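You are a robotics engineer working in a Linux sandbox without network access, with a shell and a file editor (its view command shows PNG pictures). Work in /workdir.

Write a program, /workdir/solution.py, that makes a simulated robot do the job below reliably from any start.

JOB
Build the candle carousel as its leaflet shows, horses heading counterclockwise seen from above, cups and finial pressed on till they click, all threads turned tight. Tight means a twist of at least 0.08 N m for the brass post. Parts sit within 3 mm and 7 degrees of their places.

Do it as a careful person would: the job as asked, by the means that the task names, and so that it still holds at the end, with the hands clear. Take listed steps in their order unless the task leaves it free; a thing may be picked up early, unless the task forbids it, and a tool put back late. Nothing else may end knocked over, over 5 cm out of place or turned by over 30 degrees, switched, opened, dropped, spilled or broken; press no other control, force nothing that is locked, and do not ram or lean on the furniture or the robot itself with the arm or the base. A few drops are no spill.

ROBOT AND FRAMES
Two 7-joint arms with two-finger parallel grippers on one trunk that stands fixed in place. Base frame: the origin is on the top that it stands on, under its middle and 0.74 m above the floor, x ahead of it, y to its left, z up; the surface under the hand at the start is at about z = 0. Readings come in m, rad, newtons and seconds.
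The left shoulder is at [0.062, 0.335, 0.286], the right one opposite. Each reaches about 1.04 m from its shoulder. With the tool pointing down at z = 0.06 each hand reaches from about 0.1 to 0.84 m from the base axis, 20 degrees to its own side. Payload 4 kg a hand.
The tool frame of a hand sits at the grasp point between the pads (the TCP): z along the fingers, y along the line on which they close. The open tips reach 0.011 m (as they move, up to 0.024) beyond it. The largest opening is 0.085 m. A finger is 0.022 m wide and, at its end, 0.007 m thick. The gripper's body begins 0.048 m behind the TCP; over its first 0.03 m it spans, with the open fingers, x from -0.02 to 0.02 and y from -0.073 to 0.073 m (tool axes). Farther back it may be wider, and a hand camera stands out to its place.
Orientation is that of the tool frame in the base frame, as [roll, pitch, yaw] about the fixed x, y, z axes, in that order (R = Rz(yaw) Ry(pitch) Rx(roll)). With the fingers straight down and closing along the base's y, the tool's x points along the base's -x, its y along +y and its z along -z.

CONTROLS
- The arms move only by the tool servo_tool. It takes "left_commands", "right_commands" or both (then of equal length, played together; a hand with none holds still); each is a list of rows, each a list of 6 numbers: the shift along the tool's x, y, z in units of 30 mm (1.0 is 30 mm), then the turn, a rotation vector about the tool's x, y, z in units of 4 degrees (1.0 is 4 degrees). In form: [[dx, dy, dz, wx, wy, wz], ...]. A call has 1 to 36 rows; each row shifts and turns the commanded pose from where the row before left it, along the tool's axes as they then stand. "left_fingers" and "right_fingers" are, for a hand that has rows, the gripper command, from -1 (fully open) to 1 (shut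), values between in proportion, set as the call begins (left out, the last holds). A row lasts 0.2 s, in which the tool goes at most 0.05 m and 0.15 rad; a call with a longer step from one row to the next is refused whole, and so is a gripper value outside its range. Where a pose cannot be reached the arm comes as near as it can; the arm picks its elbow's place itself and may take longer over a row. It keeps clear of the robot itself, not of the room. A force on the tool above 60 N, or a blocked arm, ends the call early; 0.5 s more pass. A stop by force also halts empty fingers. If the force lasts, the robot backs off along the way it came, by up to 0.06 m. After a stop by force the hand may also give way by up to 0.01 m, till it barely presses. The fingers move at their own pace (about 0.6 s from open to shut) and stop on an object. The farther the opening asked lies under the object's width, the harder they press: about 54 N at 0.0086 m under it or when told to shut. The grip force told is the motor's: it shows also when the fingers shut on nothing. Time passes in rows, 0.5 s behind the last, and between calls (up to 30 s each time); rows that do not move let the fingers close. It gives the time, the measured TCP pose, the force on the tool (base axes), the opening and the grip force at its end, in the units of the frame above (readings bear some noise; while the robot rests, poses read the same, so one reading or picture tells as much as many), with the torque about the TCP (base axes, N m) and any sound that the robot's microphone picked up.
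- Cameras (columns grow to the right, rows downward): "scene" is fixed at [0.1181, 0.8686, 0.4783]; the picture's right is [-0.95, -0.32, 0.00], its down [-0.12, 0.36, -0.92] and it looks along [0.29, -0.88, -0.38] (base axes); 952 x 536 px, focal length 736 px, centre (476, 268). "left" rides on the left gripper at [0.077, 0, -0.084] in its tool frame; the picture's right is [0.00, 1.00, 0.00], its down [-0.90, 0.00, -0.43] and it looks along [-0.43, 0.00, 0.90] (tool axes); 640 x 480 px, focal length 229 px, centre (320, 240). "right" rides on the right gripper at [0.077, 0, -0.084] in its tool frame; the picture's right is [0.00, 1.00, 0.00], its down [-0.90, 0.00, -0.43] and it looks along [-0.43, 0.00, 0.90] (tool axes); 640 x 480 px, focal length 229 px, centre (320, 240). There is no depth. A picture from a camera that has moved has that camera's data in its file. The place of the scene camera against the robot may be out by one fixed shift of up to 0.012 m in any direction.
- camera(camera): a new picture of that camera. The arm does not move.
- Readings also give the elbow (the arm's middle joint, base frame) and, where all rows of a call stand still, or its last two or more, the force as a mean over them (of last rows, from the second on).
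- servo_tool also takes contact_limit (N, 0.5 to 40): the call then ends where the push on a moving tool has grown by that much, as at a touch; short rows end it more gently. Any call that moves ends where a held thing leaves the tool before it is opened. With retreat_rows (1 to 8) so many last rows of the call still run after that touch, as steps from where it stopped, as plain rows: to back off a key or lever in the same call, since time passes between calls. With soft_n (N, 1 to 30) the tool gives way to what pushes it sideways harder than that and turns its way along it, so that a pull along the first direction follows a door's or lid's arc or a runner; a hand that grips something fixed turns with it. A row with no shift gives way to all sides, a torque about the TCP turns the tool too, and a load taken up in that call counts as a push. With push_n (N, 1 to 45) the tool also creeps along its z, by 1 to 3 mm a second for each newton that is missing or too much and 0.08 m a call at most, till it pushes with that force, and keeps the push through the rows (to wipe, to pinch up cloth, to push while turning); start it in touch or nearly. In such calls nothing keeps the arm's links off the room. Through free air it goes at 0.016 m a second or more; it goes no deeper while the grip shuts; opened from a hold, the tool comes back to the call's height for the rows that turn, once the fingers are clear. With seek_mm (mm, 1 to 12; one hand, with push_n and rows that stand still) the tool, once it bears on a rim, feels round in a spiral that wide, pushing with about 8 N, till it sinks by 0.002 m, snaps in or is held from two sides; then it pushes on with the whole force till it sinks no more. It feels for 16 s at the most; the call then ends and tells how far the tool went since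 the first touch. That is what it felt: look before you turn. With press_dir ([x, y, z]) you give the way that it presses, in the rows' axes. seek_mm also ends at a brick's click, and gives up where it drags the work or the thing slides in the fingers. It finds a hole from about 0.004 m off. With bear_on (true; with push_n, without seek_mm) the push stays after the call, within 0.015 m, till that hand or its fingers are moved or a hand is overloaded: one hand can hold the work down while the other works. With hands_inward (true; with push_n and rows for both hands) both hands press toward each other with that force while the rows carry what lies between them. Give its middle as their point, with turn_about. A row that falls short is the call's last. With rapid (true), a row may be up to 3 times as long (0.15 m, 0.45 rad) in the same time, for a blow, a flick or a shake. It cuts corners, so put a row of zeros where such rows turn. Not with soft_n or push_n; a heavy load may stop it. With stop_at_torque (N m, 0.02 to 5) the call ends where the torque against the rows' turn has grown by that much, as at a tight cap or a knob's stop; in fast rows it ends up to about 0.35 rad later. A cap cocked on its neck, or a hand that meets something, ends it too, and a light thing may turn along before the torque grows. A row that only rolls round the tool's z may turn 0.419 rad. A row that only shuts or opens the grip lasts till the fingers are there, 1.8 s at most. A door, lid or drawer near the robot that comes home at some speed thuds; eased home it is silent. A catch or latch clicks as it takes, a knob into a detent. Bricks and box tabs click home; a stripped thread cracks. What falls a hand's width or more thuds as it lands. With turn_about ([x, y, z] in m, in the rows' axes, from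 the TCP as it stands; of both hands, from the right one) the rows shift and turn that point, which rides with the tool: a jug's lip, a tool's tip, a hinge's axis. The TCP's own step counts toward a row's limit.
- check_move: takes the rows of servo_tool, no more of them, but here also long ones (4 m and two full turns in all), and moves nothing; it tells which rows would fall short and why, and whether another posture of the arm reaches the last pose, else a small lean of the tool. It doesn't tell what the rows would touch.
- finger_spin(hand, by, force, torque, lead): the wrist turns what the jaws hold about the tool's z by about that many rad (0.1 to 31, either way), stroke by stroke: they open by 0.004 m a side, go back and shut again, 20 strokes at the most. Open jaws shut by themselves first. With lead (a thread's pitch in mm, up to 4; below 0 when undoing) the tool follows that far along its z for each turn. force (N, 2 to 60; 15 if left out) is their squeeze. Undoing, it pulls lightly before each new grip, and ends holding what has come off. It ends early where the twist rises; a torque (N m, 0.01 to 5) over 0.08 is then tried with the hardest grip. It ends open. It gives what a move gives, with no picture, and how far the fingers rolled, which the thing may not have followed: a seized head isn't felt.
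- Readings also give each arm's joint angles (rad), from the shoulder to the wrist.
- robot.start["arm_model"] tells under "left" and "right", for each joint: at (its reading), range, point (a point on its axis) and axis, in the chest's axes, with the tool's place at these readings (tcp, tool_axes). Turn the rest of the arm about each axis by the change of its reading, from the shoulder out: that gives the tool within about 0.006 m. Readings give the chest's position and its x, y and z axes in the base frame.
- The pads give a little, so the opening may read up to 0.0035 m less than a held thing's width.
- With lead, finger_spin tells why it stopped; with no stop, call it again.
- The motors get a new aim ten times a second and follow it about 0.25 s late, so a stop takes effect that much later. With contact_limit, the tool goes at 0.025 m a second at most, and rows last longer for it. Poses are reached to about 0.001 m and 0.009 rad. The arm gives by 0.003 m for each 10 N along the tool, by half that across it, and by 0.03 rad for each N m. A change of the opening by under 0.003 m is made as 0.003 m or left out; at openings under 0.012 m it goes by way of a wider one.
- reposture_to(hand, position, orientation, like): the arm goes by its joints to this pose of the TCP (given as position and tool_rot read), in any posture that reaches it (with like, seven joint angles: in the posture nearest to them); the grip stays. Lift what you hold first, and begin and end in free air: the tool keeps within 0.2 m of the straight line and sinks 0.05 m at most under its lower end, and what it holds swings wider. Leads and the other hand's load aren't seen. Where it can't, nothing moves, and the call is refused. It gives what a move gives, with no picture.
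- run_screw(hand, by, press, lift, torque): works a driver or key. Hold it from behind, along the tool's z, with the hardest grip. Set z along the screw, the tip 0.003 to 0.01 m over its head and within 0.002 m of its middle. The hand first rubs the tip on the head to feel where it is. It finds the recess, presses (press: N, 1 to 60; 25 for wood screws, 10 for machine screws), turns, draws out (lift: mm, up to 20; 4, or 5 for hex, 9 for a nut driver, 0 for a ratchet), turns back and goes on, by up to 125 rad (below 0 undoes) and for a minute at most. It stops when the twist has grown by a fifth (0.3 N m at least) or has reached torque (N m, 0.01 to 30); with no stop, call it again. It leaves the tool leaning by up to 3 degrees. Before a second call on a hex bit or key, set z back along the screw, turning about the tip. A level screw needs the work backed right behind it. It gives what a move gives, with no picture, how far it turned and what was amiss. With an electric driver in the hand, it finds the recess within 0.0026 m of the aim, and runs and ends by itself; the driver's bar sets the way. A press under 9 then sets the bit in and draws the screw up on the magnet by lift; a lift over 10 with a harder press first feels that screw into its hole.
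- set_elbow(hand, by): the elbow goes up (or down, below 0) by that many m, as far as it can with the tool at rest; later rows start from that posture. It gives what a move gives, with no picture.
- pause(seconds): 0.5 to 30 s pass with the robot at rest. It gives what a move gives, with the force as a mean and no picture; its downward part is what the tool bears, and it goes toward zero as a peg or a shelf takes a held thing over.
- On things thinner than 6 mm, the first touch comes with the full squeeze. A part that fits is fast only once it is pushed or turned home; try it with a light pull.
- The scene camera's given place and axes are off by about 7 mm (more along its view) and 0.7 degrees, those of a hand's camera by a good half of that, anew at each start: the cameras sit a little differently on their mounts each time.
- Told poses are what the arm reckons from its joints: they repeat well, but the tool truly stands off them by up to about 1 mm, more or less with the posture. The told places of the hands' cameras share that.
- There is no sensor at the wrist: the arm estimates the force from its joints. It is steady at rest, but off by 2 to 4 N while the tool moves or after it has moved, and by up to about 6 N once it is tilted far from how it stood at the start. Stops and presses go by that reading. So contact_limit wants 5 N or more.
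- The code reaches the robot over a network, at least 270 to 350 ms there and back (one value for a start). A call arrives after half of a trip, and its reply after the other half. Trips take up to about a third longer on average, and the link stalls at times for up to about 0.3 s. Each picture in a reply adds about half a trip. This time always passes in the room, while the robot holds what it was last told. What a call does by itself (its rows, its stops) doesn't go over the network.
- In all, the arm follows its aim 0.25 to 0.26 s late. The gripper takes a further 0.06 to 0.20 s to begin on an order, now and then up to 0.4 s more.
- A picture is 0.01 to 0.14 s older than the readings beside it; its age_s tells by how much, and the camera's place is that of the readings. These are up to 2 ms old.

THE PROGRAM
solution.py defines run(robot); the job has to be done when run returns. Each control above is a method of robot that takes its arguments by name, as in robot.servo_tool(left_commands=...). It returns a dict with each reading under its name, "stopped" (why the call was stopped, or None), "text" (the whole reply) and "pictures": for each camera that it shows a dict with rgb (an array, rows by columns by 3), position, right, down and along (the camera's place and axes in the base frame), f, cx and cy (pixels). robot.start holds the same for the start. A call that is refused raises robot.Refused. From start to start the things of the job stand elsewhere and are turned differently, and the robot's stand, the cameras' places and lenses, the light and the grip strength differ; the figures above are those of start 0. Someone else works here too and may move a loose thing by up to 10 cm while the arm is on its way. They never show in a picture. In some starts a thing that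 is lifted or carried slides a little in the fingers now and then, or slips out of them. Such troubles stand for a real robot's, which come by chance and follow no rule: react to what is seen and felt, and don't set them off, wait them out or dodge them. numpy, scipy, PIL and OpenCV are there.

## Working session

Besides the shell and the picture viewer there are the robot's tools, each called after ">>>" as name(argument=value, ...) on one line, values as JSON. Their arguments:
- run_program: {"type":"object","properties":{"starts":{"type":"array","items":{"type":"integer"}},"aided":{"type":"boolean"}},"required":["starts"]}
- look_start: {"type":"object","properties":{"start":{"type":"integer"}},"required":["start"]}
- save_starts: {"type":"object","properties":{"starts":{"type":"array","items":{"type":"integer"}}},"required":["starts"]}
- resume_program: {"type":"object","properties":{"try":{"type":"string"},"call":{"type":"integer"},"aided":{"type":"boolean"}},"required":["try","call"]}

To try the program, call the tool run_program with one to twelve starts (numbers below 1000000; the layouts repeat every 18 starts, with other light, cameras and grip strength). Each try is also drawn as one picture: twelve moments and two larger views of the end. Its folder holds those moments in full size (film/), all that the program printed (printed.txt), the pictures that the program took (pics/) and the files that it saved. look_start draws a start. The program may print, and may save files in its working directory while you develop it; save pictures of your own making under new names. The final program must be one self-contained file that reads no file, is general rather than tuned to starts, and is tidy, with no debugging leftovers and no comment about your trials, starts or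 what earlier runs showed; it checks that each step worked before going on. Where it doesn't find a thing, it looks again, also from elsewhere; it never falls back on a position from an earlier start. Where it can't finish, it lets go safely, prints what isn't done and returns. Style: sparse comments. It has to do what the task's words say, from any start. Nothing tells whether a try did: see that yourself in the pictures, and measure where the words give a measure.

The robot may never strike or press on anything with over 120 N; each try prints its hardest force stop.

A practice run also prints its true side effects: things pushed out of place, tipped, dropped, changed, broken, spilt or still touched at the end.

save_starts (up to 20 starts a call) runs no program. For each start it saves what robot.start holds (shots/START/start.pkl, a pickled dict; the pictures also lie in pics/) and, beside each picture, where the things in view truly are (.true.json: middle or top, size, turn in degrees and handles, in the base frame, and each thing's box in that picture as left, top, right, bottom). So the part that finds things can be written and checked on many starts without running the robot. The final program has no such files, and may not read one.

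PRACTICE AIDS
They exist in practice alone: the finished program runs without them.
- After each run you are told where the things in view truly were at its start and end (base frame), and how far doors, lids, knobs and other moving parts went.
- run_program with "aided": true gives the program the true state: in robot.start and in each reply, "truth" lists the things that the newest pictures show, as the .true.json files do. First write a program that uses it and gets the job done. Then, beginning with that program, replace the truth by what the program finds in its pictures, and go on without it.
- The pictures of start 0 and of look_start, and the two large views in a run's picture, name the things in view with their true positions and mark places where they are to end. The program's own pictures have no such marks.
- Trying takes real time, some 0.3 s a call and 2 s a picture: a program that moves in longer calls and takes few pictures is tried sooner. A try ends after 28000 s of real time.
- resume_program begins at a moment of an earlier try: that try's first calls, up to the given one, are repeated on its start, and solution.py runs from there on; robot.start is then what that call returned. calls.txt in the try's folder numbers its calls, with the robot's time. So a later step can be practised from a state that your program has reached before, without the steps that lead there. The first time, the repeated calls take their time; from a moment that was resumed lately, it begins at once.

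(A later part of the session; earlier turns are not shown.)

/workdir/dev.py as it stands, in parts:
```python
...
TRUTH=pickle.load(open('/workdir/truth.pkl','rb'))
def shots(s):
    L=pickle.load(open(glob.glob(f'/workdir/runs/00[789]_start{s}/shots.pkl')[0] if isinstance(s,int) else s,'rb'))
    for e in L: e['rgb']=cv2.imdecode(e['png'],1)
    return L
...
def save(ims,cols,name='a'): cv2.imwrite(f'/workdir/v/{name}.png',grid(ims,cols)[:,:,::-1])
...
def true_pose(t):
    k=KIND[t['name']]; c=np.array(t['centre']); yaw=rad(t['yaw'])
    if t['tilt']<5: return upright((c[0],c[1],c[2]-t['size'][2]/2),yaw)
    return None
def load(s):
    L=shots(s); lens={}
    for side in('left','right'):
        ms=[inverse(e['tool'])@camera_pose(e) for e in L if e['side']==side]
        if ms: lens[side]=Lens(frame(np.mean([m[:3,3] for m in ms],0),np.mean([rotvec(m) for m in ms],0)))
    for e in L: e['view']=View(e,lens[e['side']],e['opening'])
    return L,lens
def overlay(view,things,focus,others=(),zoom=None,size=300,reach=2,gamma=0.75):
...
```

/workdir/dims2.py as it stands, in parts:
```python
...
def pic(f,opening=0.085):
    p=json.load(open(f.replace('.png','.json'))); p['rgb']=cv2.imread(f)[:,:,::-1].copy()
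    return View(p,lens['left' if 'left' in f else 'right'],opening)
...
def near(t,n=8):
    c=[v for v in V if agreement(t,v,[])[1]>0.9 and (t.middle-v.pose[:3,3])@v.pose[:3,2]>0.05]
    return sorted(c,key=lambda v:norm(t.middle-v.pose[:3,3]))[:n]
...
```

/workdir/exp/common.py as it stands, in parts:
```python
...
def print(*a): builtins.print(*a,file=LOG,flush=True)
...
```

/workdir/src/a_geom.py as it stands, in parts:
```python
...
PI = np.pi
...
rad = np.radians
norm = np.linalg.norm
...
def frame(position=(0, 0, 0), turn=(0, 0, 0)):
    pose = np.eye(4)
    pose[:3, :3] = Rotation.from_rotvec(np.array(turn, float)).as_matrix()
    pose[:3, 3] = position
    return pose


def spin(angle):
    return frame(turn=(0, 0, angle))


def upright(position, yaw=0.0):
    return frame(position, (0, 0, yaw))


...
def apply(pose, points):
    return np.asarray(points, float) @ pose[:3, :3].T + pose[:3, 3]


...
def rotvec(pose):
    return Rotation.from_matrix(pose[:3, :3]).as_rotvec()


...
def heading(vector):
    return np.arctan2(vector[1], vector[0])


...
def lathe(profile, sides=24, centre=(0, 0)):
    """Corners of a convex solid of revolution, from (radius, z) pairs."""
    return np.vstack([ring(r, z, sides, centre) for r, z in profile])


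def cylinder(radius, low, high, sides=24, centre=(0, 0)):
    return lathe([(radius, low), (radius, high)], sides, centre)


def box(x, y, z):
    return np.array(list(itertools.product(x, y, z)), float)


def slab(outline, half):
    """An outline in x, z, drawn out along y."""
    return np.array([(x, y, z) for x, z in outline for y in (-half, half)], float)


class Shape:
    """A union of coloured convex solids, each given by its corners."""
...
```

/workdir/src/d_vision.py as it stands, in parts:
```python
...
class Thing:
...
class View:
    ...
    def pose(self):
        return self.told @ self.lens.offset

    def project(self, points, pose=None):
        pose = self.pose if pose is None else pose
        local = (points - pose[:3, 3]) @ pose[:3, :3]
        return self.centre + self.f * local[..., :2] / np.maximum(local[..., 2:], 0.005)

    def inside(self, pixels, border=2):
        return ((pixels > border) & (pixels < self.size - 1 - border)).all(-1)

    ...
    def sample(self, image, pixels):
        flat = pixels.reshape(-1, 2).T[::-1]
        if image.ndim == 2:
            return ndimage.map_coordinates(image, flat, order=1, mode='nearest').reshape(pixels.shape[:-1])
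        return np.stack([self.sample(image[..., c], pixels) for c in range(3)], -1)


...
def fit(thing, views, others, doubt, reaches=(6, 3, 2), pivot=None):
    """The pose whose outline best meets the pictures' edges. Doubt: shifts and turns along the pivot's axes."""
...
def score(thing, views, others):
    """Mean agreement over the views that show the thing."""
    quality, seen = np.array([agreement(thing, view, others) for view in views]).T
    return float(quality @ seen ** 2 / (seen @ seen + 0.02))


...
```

View /workdir/v/a.png

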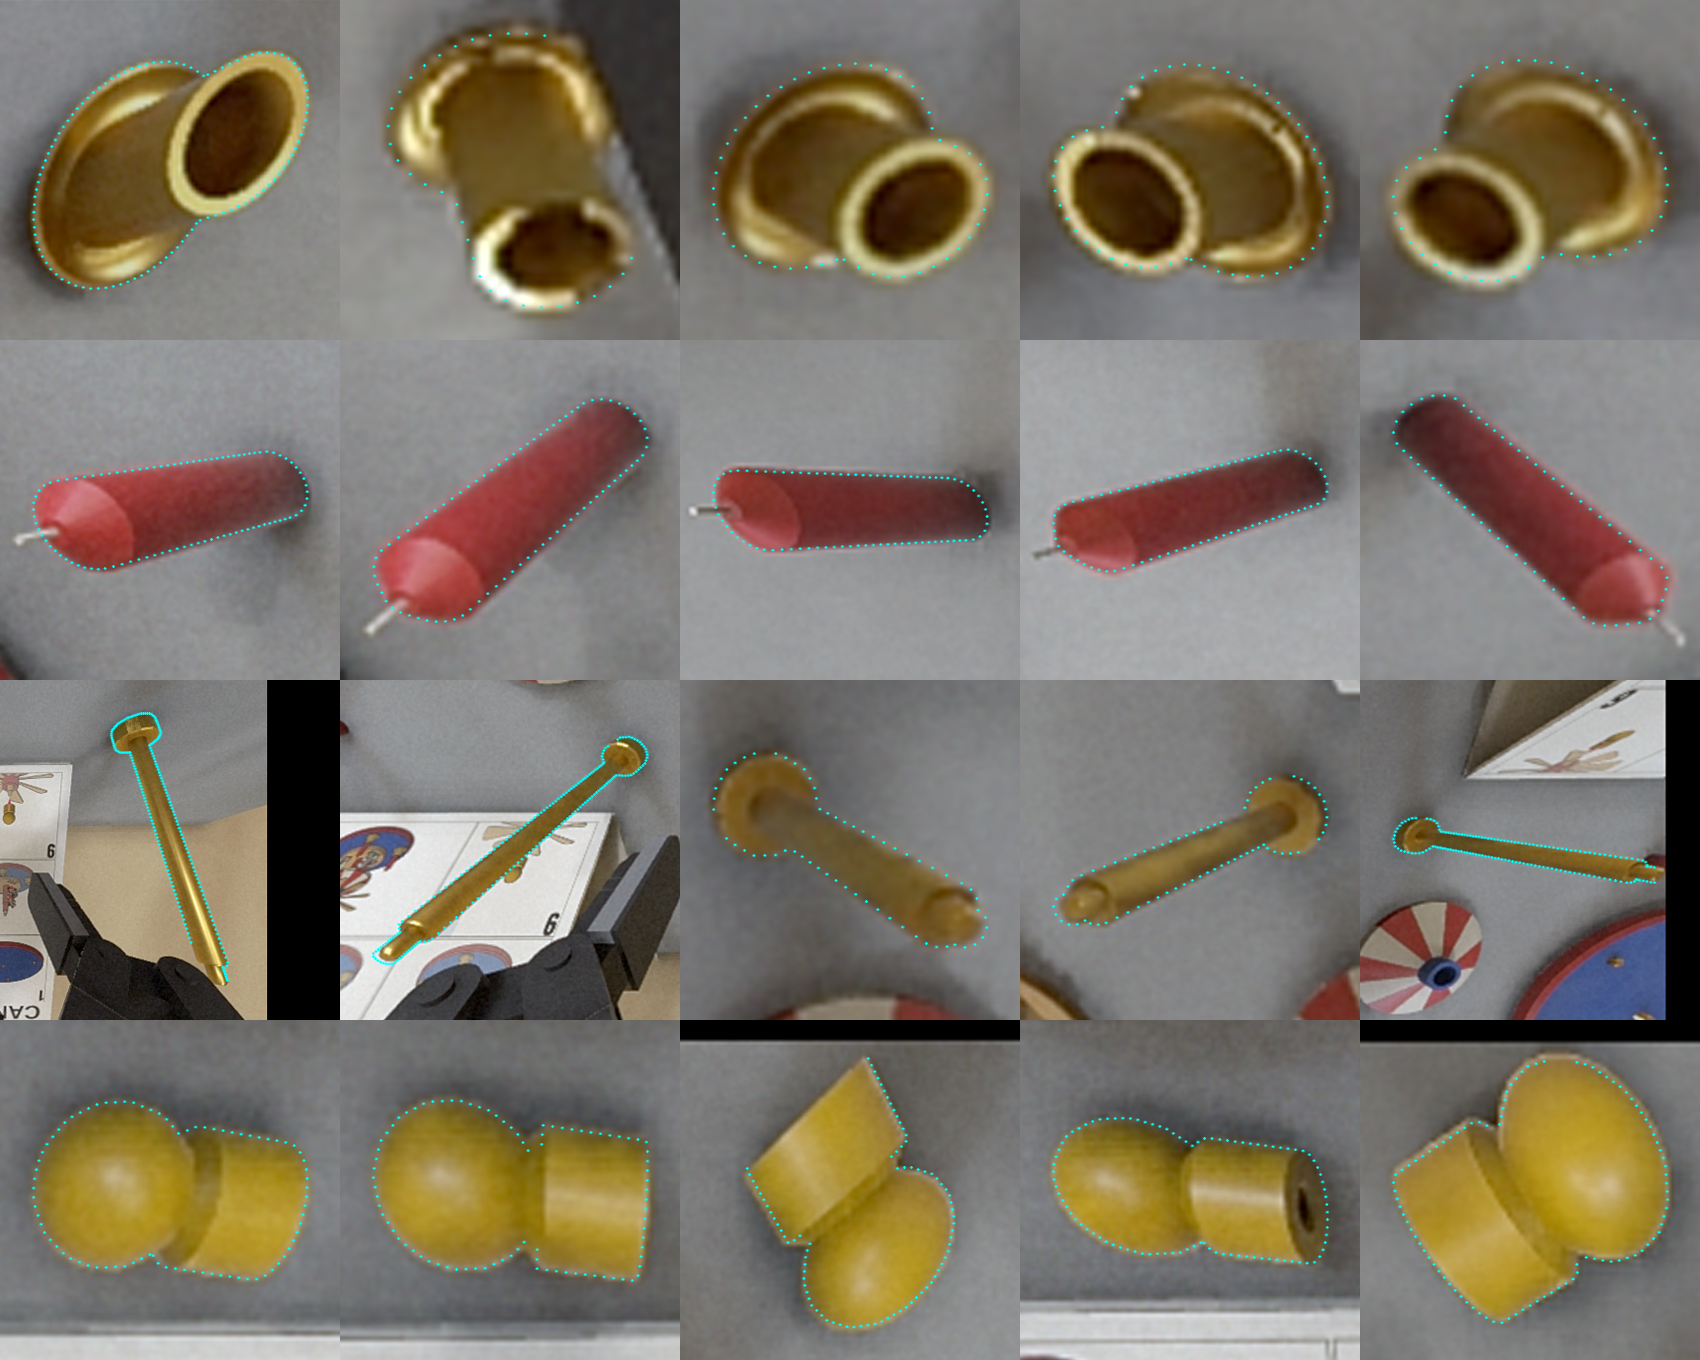

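```bash
cd /workdir && export OMP_NUM_THREADS=1 OPENBLAS_NUM_THREADS=1; time python3 dims2.py turntable canopy fan
```

```text
turntable {'R': 55.614, 'h': 11.418, 'r': 11.999, 'h2': 97.521, 'r2': 9.534, 'a': 31.458, 'b': 46.928, 'w': 17.708} res 0.51
turntable {'R': 55.568, 'h': 11.319, 'r': 12.034, 'h2': 96.708, 'r2': 9.452, 'a': 31.402, 'b': 46.818, 'w': 17.635} res 0.28
turntable {'R': 55.569, 'h': 11.303, 'r': 12.052, 'h2': 96.558, 'r2': 9.418, 'a': 31.393, 'b': 46.792, 'w': 17.613} res 0.27
turntable {'R': 55.578, 'h': 11.306, 'r': 12.077, 'h2': 96.471, 'r2': 9.399, 'a': 31.39, 'b': 46.785, 'w': 17.602} res 0.27
turntable {'R': 55.582, 'h': 11.308, 'r': 12.079, 'h2': 96.472, 'r2': 9.388, 'a': 31.388, 'b': 46.782, 'w': 17.597} res 0.26
[390.9 383.3  67. ] -85 score 0.88
canopy {'R': 57.899, 'h': 8.101, 'r': 14.283, 'h2': 29.695} res 0.36
canopy {'R': 57.914, 'h': 8.072, 'r': 14.247, 'h2': 29.599} res 0.28
canopy {'R': 57.943, 'h': 8.041, 'r': 14.241, 'h2': 29.595} res 0.28
canopy {'R': 57.969, 'h': 8.016, 'r': 14.241, 'h2': 29.607} res 0.27
canopy {'R': 57.98, 'h': 8.004, 'r': 14.241, 'h2': 29.613} res 0.27
[386.9 196.8  21. ] 83 score 0.80
fan {'p': 0.405, 'z': 8.234, 'a': -2.362, 'b': 2.628, 'c': -14.372, 'e': 14.717, 'L': 83.548, 'r': 15.418} res 0.72
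fan {'p': 0.389, 'z': 8.082, 'a': -2.314, 'b': 2.597, 'c': -14.331, 'e': 15.008, 'L': 83.59, 'r': 15.649} res 0.36
fan {'p': 0.385, 'z': 8.055, 'a': -2.305, 'b': 2.58, 'c': -14.322, 'e': 15.083, 'L': 83.604, 'r': 15.712} res 0.33
fan {'p': 0.383, 'z': 8.066, 'a': -2.305, 'b': 2.552, 'c': -14.329, 'e': 15.091, 'L': 83.61, 'r': 15.732} res 0.31
fan {'p': 0.382, 'z': 8.073, 'a': -2.306, 'b': 2.539, 'c': -14.342, 'e': 15.086, 'L': 83.613, 'r': 15.738} res 0.31
[ 433.5 -255.2   13. ] -80 score 0.84
real	0m15.593s
user	0m14.673s
sys	0m0.922s
```

View /workdir/v/a.png

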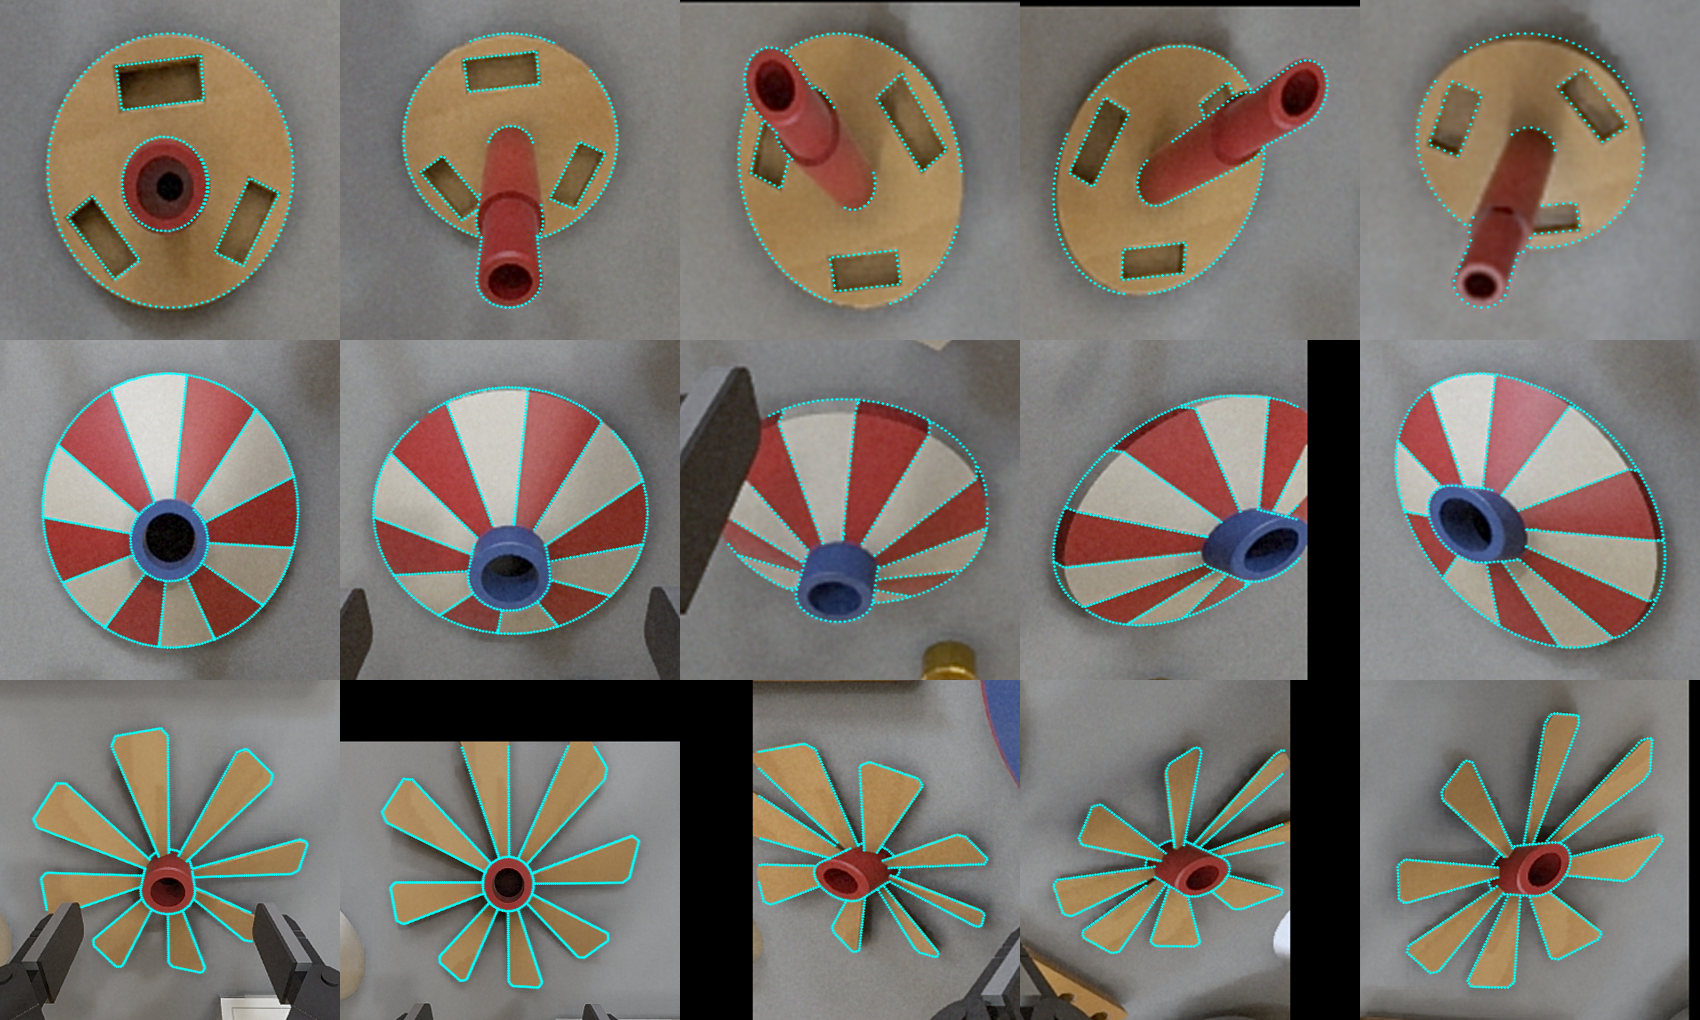

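```bash
cd /workdir && cat >> src/b_shapes.py <<'E'

STUDS = [upright((0.084 * np.cos(a), 0.084 * np.sin(a), 0.022)) for a in rad([45, 135, 225, 315])]
POCKET_ANGLES = rad([30, 150, 270])


def canopy_sector(number):
    a = rad(30 * number + np.linspace(0, 30, 4))
    return np.vstack([np.c_[r * np.cos(a), r * np.sin(a), np.full(4, z)]
                      for r, z in ((58, 0), (58, 8), (14, 29.6), (14, 0))])


def fan_blade(number):
    flat = np.array([(x, y, z) for x, y in ((12, -2.4), (12, 2.4), (79.5, -14.5), (79.5, 15), (83.6, -11.5),
                                            (83.6, 12)) for z in (-1, 1)])
    return apply(spin(number * PI / 4) @ frame((0, 0, 8), (0.382, 0, 0)), flat)


BALL = np.linspace(-1.1, 1.5, 8)
SHAPES = {
    'base': Shape([('red', lathe([(105.7, 0), (105.7, 18.6), (102.5, 21.8)], 72)),
                   ('blue', cylinder(101.85, 21.7, 22, 72)), ('gold', cylinder(3.3, 22, 32, 12))]
                  + [('gold', cylinder(3, 22, 29.7, 12, stud[:2, 3] * 1000)) for stud in STUDS]),
    'cup': Shape([('gold', lathe([(13, 0), (17, 3.8)])), ('gold', cylinder(10.4, 3.8, 26))]),
    'post': Shape([('gold', cylinder(13.7, 0, 14)), ('gold', cylinder(5.85, 14, 161.5, 16)),
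                   ('gold', cylinder(3.4, 161.5, 172, 12))]),
    'turntable': Shape([('gold', cylinder(55.6, 0, 11.3, 48)), ('red', cylinder(12, 11.3, 96.5)),
                        ('red', cylinder(9.4, 96.5, 134))]
                       + [('shade', apply(spin(a), box((31.4, 46.8), (-17.6, 17.6), (10.3, 11.4))))
                          for a in POCKET_ANGLES]),
    'horse': Shape([('green', box((-17, 17), (-7, 7), (0, 9))), ('red', box((-8.5, 2), (-6.3, 6.3), (32, 40)))]
                   + [('white', slab(outline, 6)) for outline in (
                       [(-15.5, 9), (-10, 9), (-9, 29), (-16, 29)], [(5.5, 9), (11.3, 9), (11.3, 29), (5.5, 29)],
                       [(-16, 28), (14, 28), (14, 39), (-16, 39)], [(-22, 24), (-19, 24), (-16, 38), (-20, 38)],
                       [(11, 28), (17, 22), (20, 24), (20, 30), (14, 33)], [(2, 39), (14, 39), (14, 53), (9, 53)],
                       [(13, 47), (21, 42), (23.5, 45), (15, 54), (10, 57)])]),
    'candle': Shape([('red', lathe([(6.6, 0), (6.6, 47.7), (2.5, 51.6)]))]),
    'canopy': Shape([(('red', 'white')[k % 2], canopy_sector(k)) for k in range(12)]
                    + [('blue', cylinder(14.3, 28, 42))]),
    'fan': Shape([('gold', fan_blade(k)) for k in range(8)] + [('red', cylinder(15.7, 0, 26))]),
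    'finial': Shape([('gold', cylinder(10.7, 0, 16)),
                     ('gold', lathe(zip(12.35 * np.cos(BALL), 28 + 12.35 * np.sin(BALL))))]),
}
E
cat > t3.py <<'E'
from dims2 import *
import dev; dev.SHAPES=SHAPES
H=[Thing('horse',true_pose(t),SHAPES['horse']) for t in TRUTH[0] if 'horse' in t['name']]
V2=V+[pic(f,0.035) for f in sorted(glob.glob('runs/015_start0/pics/*left.png'))[-2:-1]]
ims=[]
for h in H:
    vs=near(h,8); h.pose=fit(h,vs,T,[.003,.003,0,0,0,.05]); print(h.pose[:3,3],np.degrees(heading(h.pose[:3,0])),score(h,vs,T))
    ims+=[overlay(v,[h],h,T,size=330) for v in vs[:5]]
# side view in the hand
f='runs/005_start0/pics/043_right.png'; im=cv2.imread(f)[:,:,::-1]
save(ims,5)
E
python3 t3.py; python3 - <<'E'
import cv2,numpy as np
ims=[cv2.imread(f'/workdir/runs/005_start0/pics/{n}_right.png') for n in('043','046','066','069')]
cv2.imwrite('/workdir/v/b.png',np.hstack([cv2.resize((255*(i[150:330,230:410]/255.)**0.7).astype(np.uint8),None,fx=2.4,fy=2.4,interpolation=cv2.INTER_CUBIC) for i in ims]))
E
```

```text
[0.11442466 0.10663368 0.0005    ] -130.90718748189514 0.37591221389382684
[0.25835867 0.24517146 0.0005    ] 148.24022317910942 0.5756005396957026
[0.1746034  0.24814943 0.0005    ] -85.62344339116818 0.44052733347383316
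```

View /workdir/v/a.png

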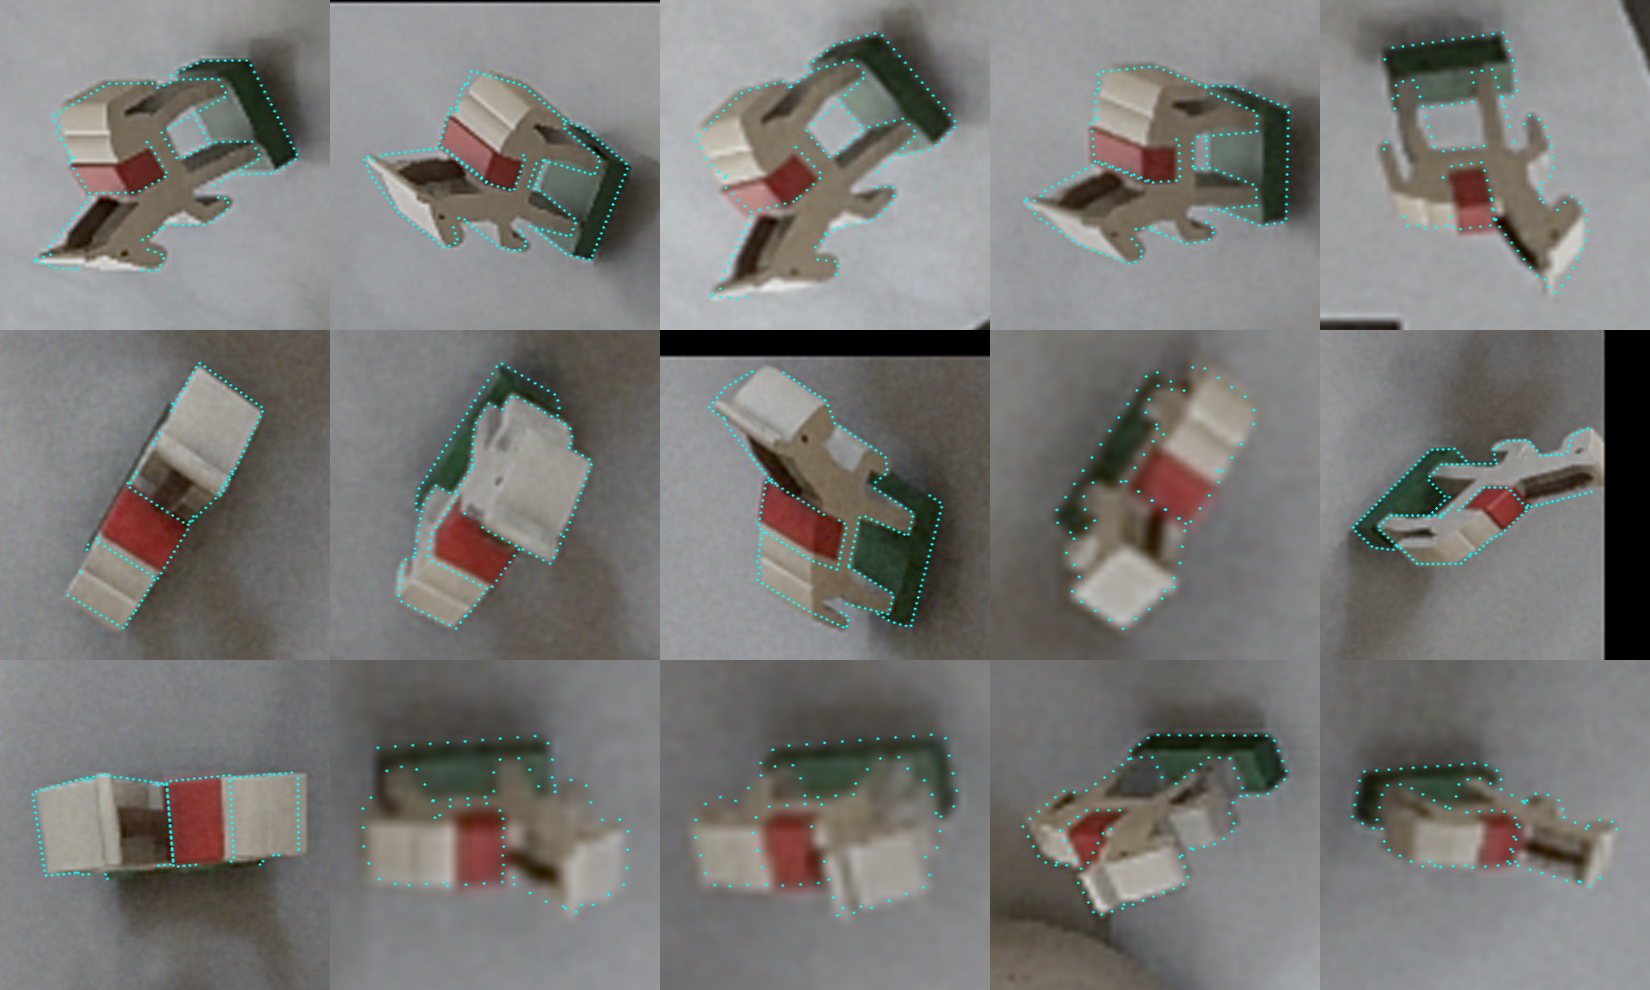

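View /workdir/v/b.png

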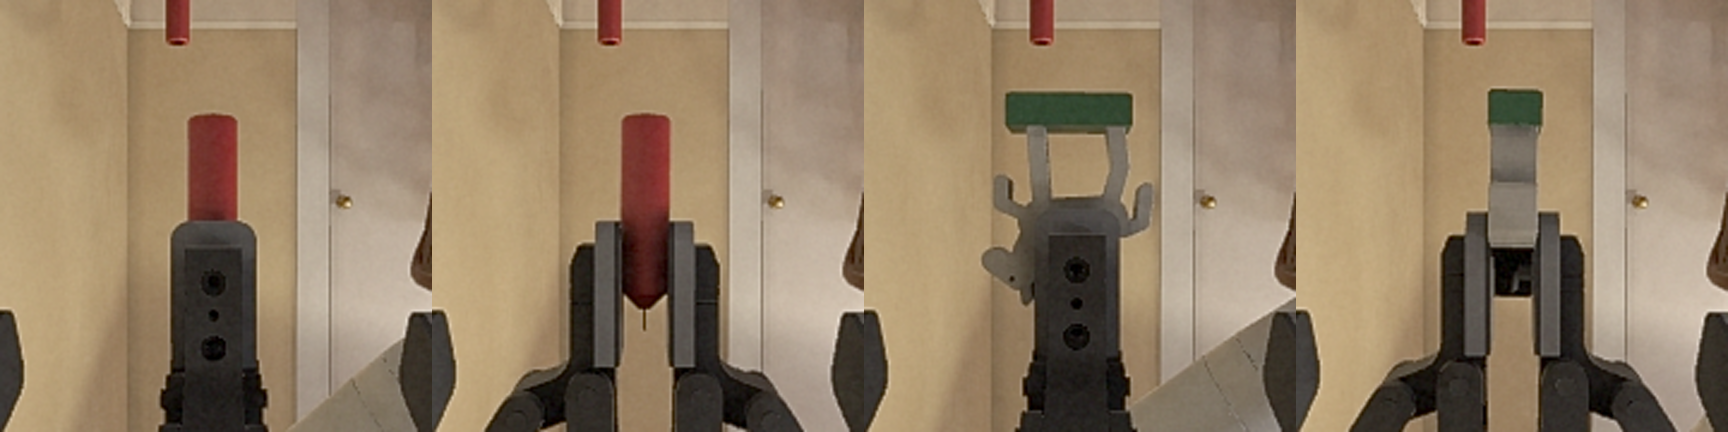

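```bash
cd /workdir && sed -i "s/box((-8.5, 2), (-6.3, 6.3), (32, 40))/box((-7, 2), (-6.3, 6.3), (32, 40))/; s/\[(-22, 24), (-19, 24), (-16, 38), (-20, 38)\]/[(-22.5, 24), (-19.5, 24), (-16, 38), (-21, 37)]/" src/b_shapes.py
python3 - <<'E'
import pickle,glob,collections,numpy as np
for s in (0,4,5,9,13):
    L=pickle.load(open(glob.glob(f'/workdir/runs/00[789]_start{s}/shots.pkl')[0],'rb'))
    d={}
    for e in L:
        for t in e['truth'] or []:
            if not any(n in t['name'] for n in('carousel h','carousel t','canopy','fan','short red','brass post','finial','candle cup')): d[t['name'],tuple(t['centre'][:2])]=t
    print(s)
    for t in d.values(): print('   ',t['name'],t['centre'],t['size'],t['yaw'])
E
sed -i "s/^D\['base'\]=.*$//" calall.py; export OMP_NUM_THREADS=1 OPENBLAS_NUM_THREADS=1; python3 calall.py 0 > /tmp/c0 2>&1 & python3 calall.py 1 > /tmp/c1 2>&1; wait; sort -n /tmp/c0 /tmp/c1 | cut -c1-80 | awk 'NR%3==0'
cat > t4.py <<'E'
from dev import *
cal={**pickle.load(open('cal0.pkl','rb')),**pickle.load(open('cal1.pkl','rb'))}
print(np.mean([o[:3,3] for o,_ in cal.values()],0)*1000,np.degrees(np.mean([rotvec(o) for o,_ in cal.values()],0)))
ims=[]
for s in (4,5,9):
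    L,lens=load(s)
    for k in lens: lens[k].offset=cal[s,k][0]
    V=[e['view'] for e in L if e['tag']=='survey']
    X,Y=np.meshgrid(np.arange(0.82,-0.1,-0.002),np.arange(1.0,-1.0,-0.002),indexing='ij'); P=np.stack([X,Y,0*X],-1)
    best=np.full(X.shape,9.); im=np.zeros(X.shape+(3,))
    for v in V:
        px=v.project(P); d=norm(P-v.pose[:3,3]+(0.05,0,0),axis=-1)+5*(~v.inside(px)|(px[...,1]>270))
        k=d<best; best[k]=d[k]; im[k]=v.sample(v.rgb,px[k])
    ims.append(cv2.resize(np.clip(im*1.3,0,255).astype(np.uint8),None,fx=1.1,fy=1.1))
save(ims,1)
E
python3 t4.py
```

```text
0
    carousel base [0.333, -0.03, 0.016] [0.212, 0.212, 0.032] -90.0
4
    carousel base [0.333, 0.37, 0.016] [0.212, 0.212, 0.032] -90.0
5
    carousel base [0.335, -0.142, 0.016] [0.212, 0.212, 0.032] -89.0
    steel tower [0.443, -0.645, 0.066] [0.046, 0.046, 0.132] -90.0
    candle block [0.296, -0.365, 0.008] [0.18, 0.038, 0.016] -90.0
9
    carousel base [0.333, -0.03, 0.016] [0.212, 0.212, 0.032] -90.0
13
    carousel base [0.333, 0.07, 0.016] [0.212, 0.212, 0.032] -90.0
/workdir/calall.py:17: RuntimeWarning: All-NaN slice encountered
0 r 10 0.19 [ 1.8  0.4 -2.6] [-0.11 -0.21 -0.19] [ 0.7 -0.4] -0.0 f 229 fingers 
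2 l 9 0.18 [ 0.7  5.3 -2.3] [-0.24  0.53 -0.01] [-0.9 -0. ] -0.2 f 229 fingers [
3 r 9 0.19 [ 2.5  0.1 -8.3] [-0.32  0.17 -0.3 ] [-0.2  0.4] -0.0 f 229 fingers [
5 l 7 0.15 [2.4 2.5 5.8] [0.27 0.15 0.07] [0.  0.2] -0.5 f 229 fingers [5.12 5.4
6 r 7 0.17 [-0.2 -1.1  5.1] [-0.1   0.37 -0.17] [ 0.5 -0.9] 0.1 f 229 fingers [4
8 l 9 0.18 [2.3 2.2 9.3] [0.62 0.12 0.56] [-1.4  0.9] -0.1 f 229 fingers [5.13 5
9 r 10 0.17 [0.2 3.4 0.2] [0.12 0.03 0.32] [1.  0.6] 0.1 f 229 fingers [5.01 5.2
11 l 9 0.17 [ 0.5 -2.5 -2.8] [-0.23 -0.42  0.38] [ 0.4 -0.1] -0.1 f 229 fingers 
12 r 7 0.19 [-0.4  1.6  3.5] [-0.48  0.28  0.14] [ 0.1 -0.3] -0.1 f 229 fingers 
14 l 9 0.22 [-2.3 -0.3  3.7] [-0.35  0.12  0.21] [-0.2  0.4] -0.1 f 229 fingers 
15 r 9 0.19 [-5.5  6.1  5.6] [-0.33 -0.08 -0.26] [-1.1  0.2] -0.1 f 229 fingers 
17 l 11 0.18 [-1.  -0.8 -2.1] [-0.42 -0.29 -0.23] [0.4 0.5] 0.0 f 229 fingers [5
[ 0.29228491  0.84864601 -0.13997864] [-0.05965153  0.0603067   0.02455724]
```

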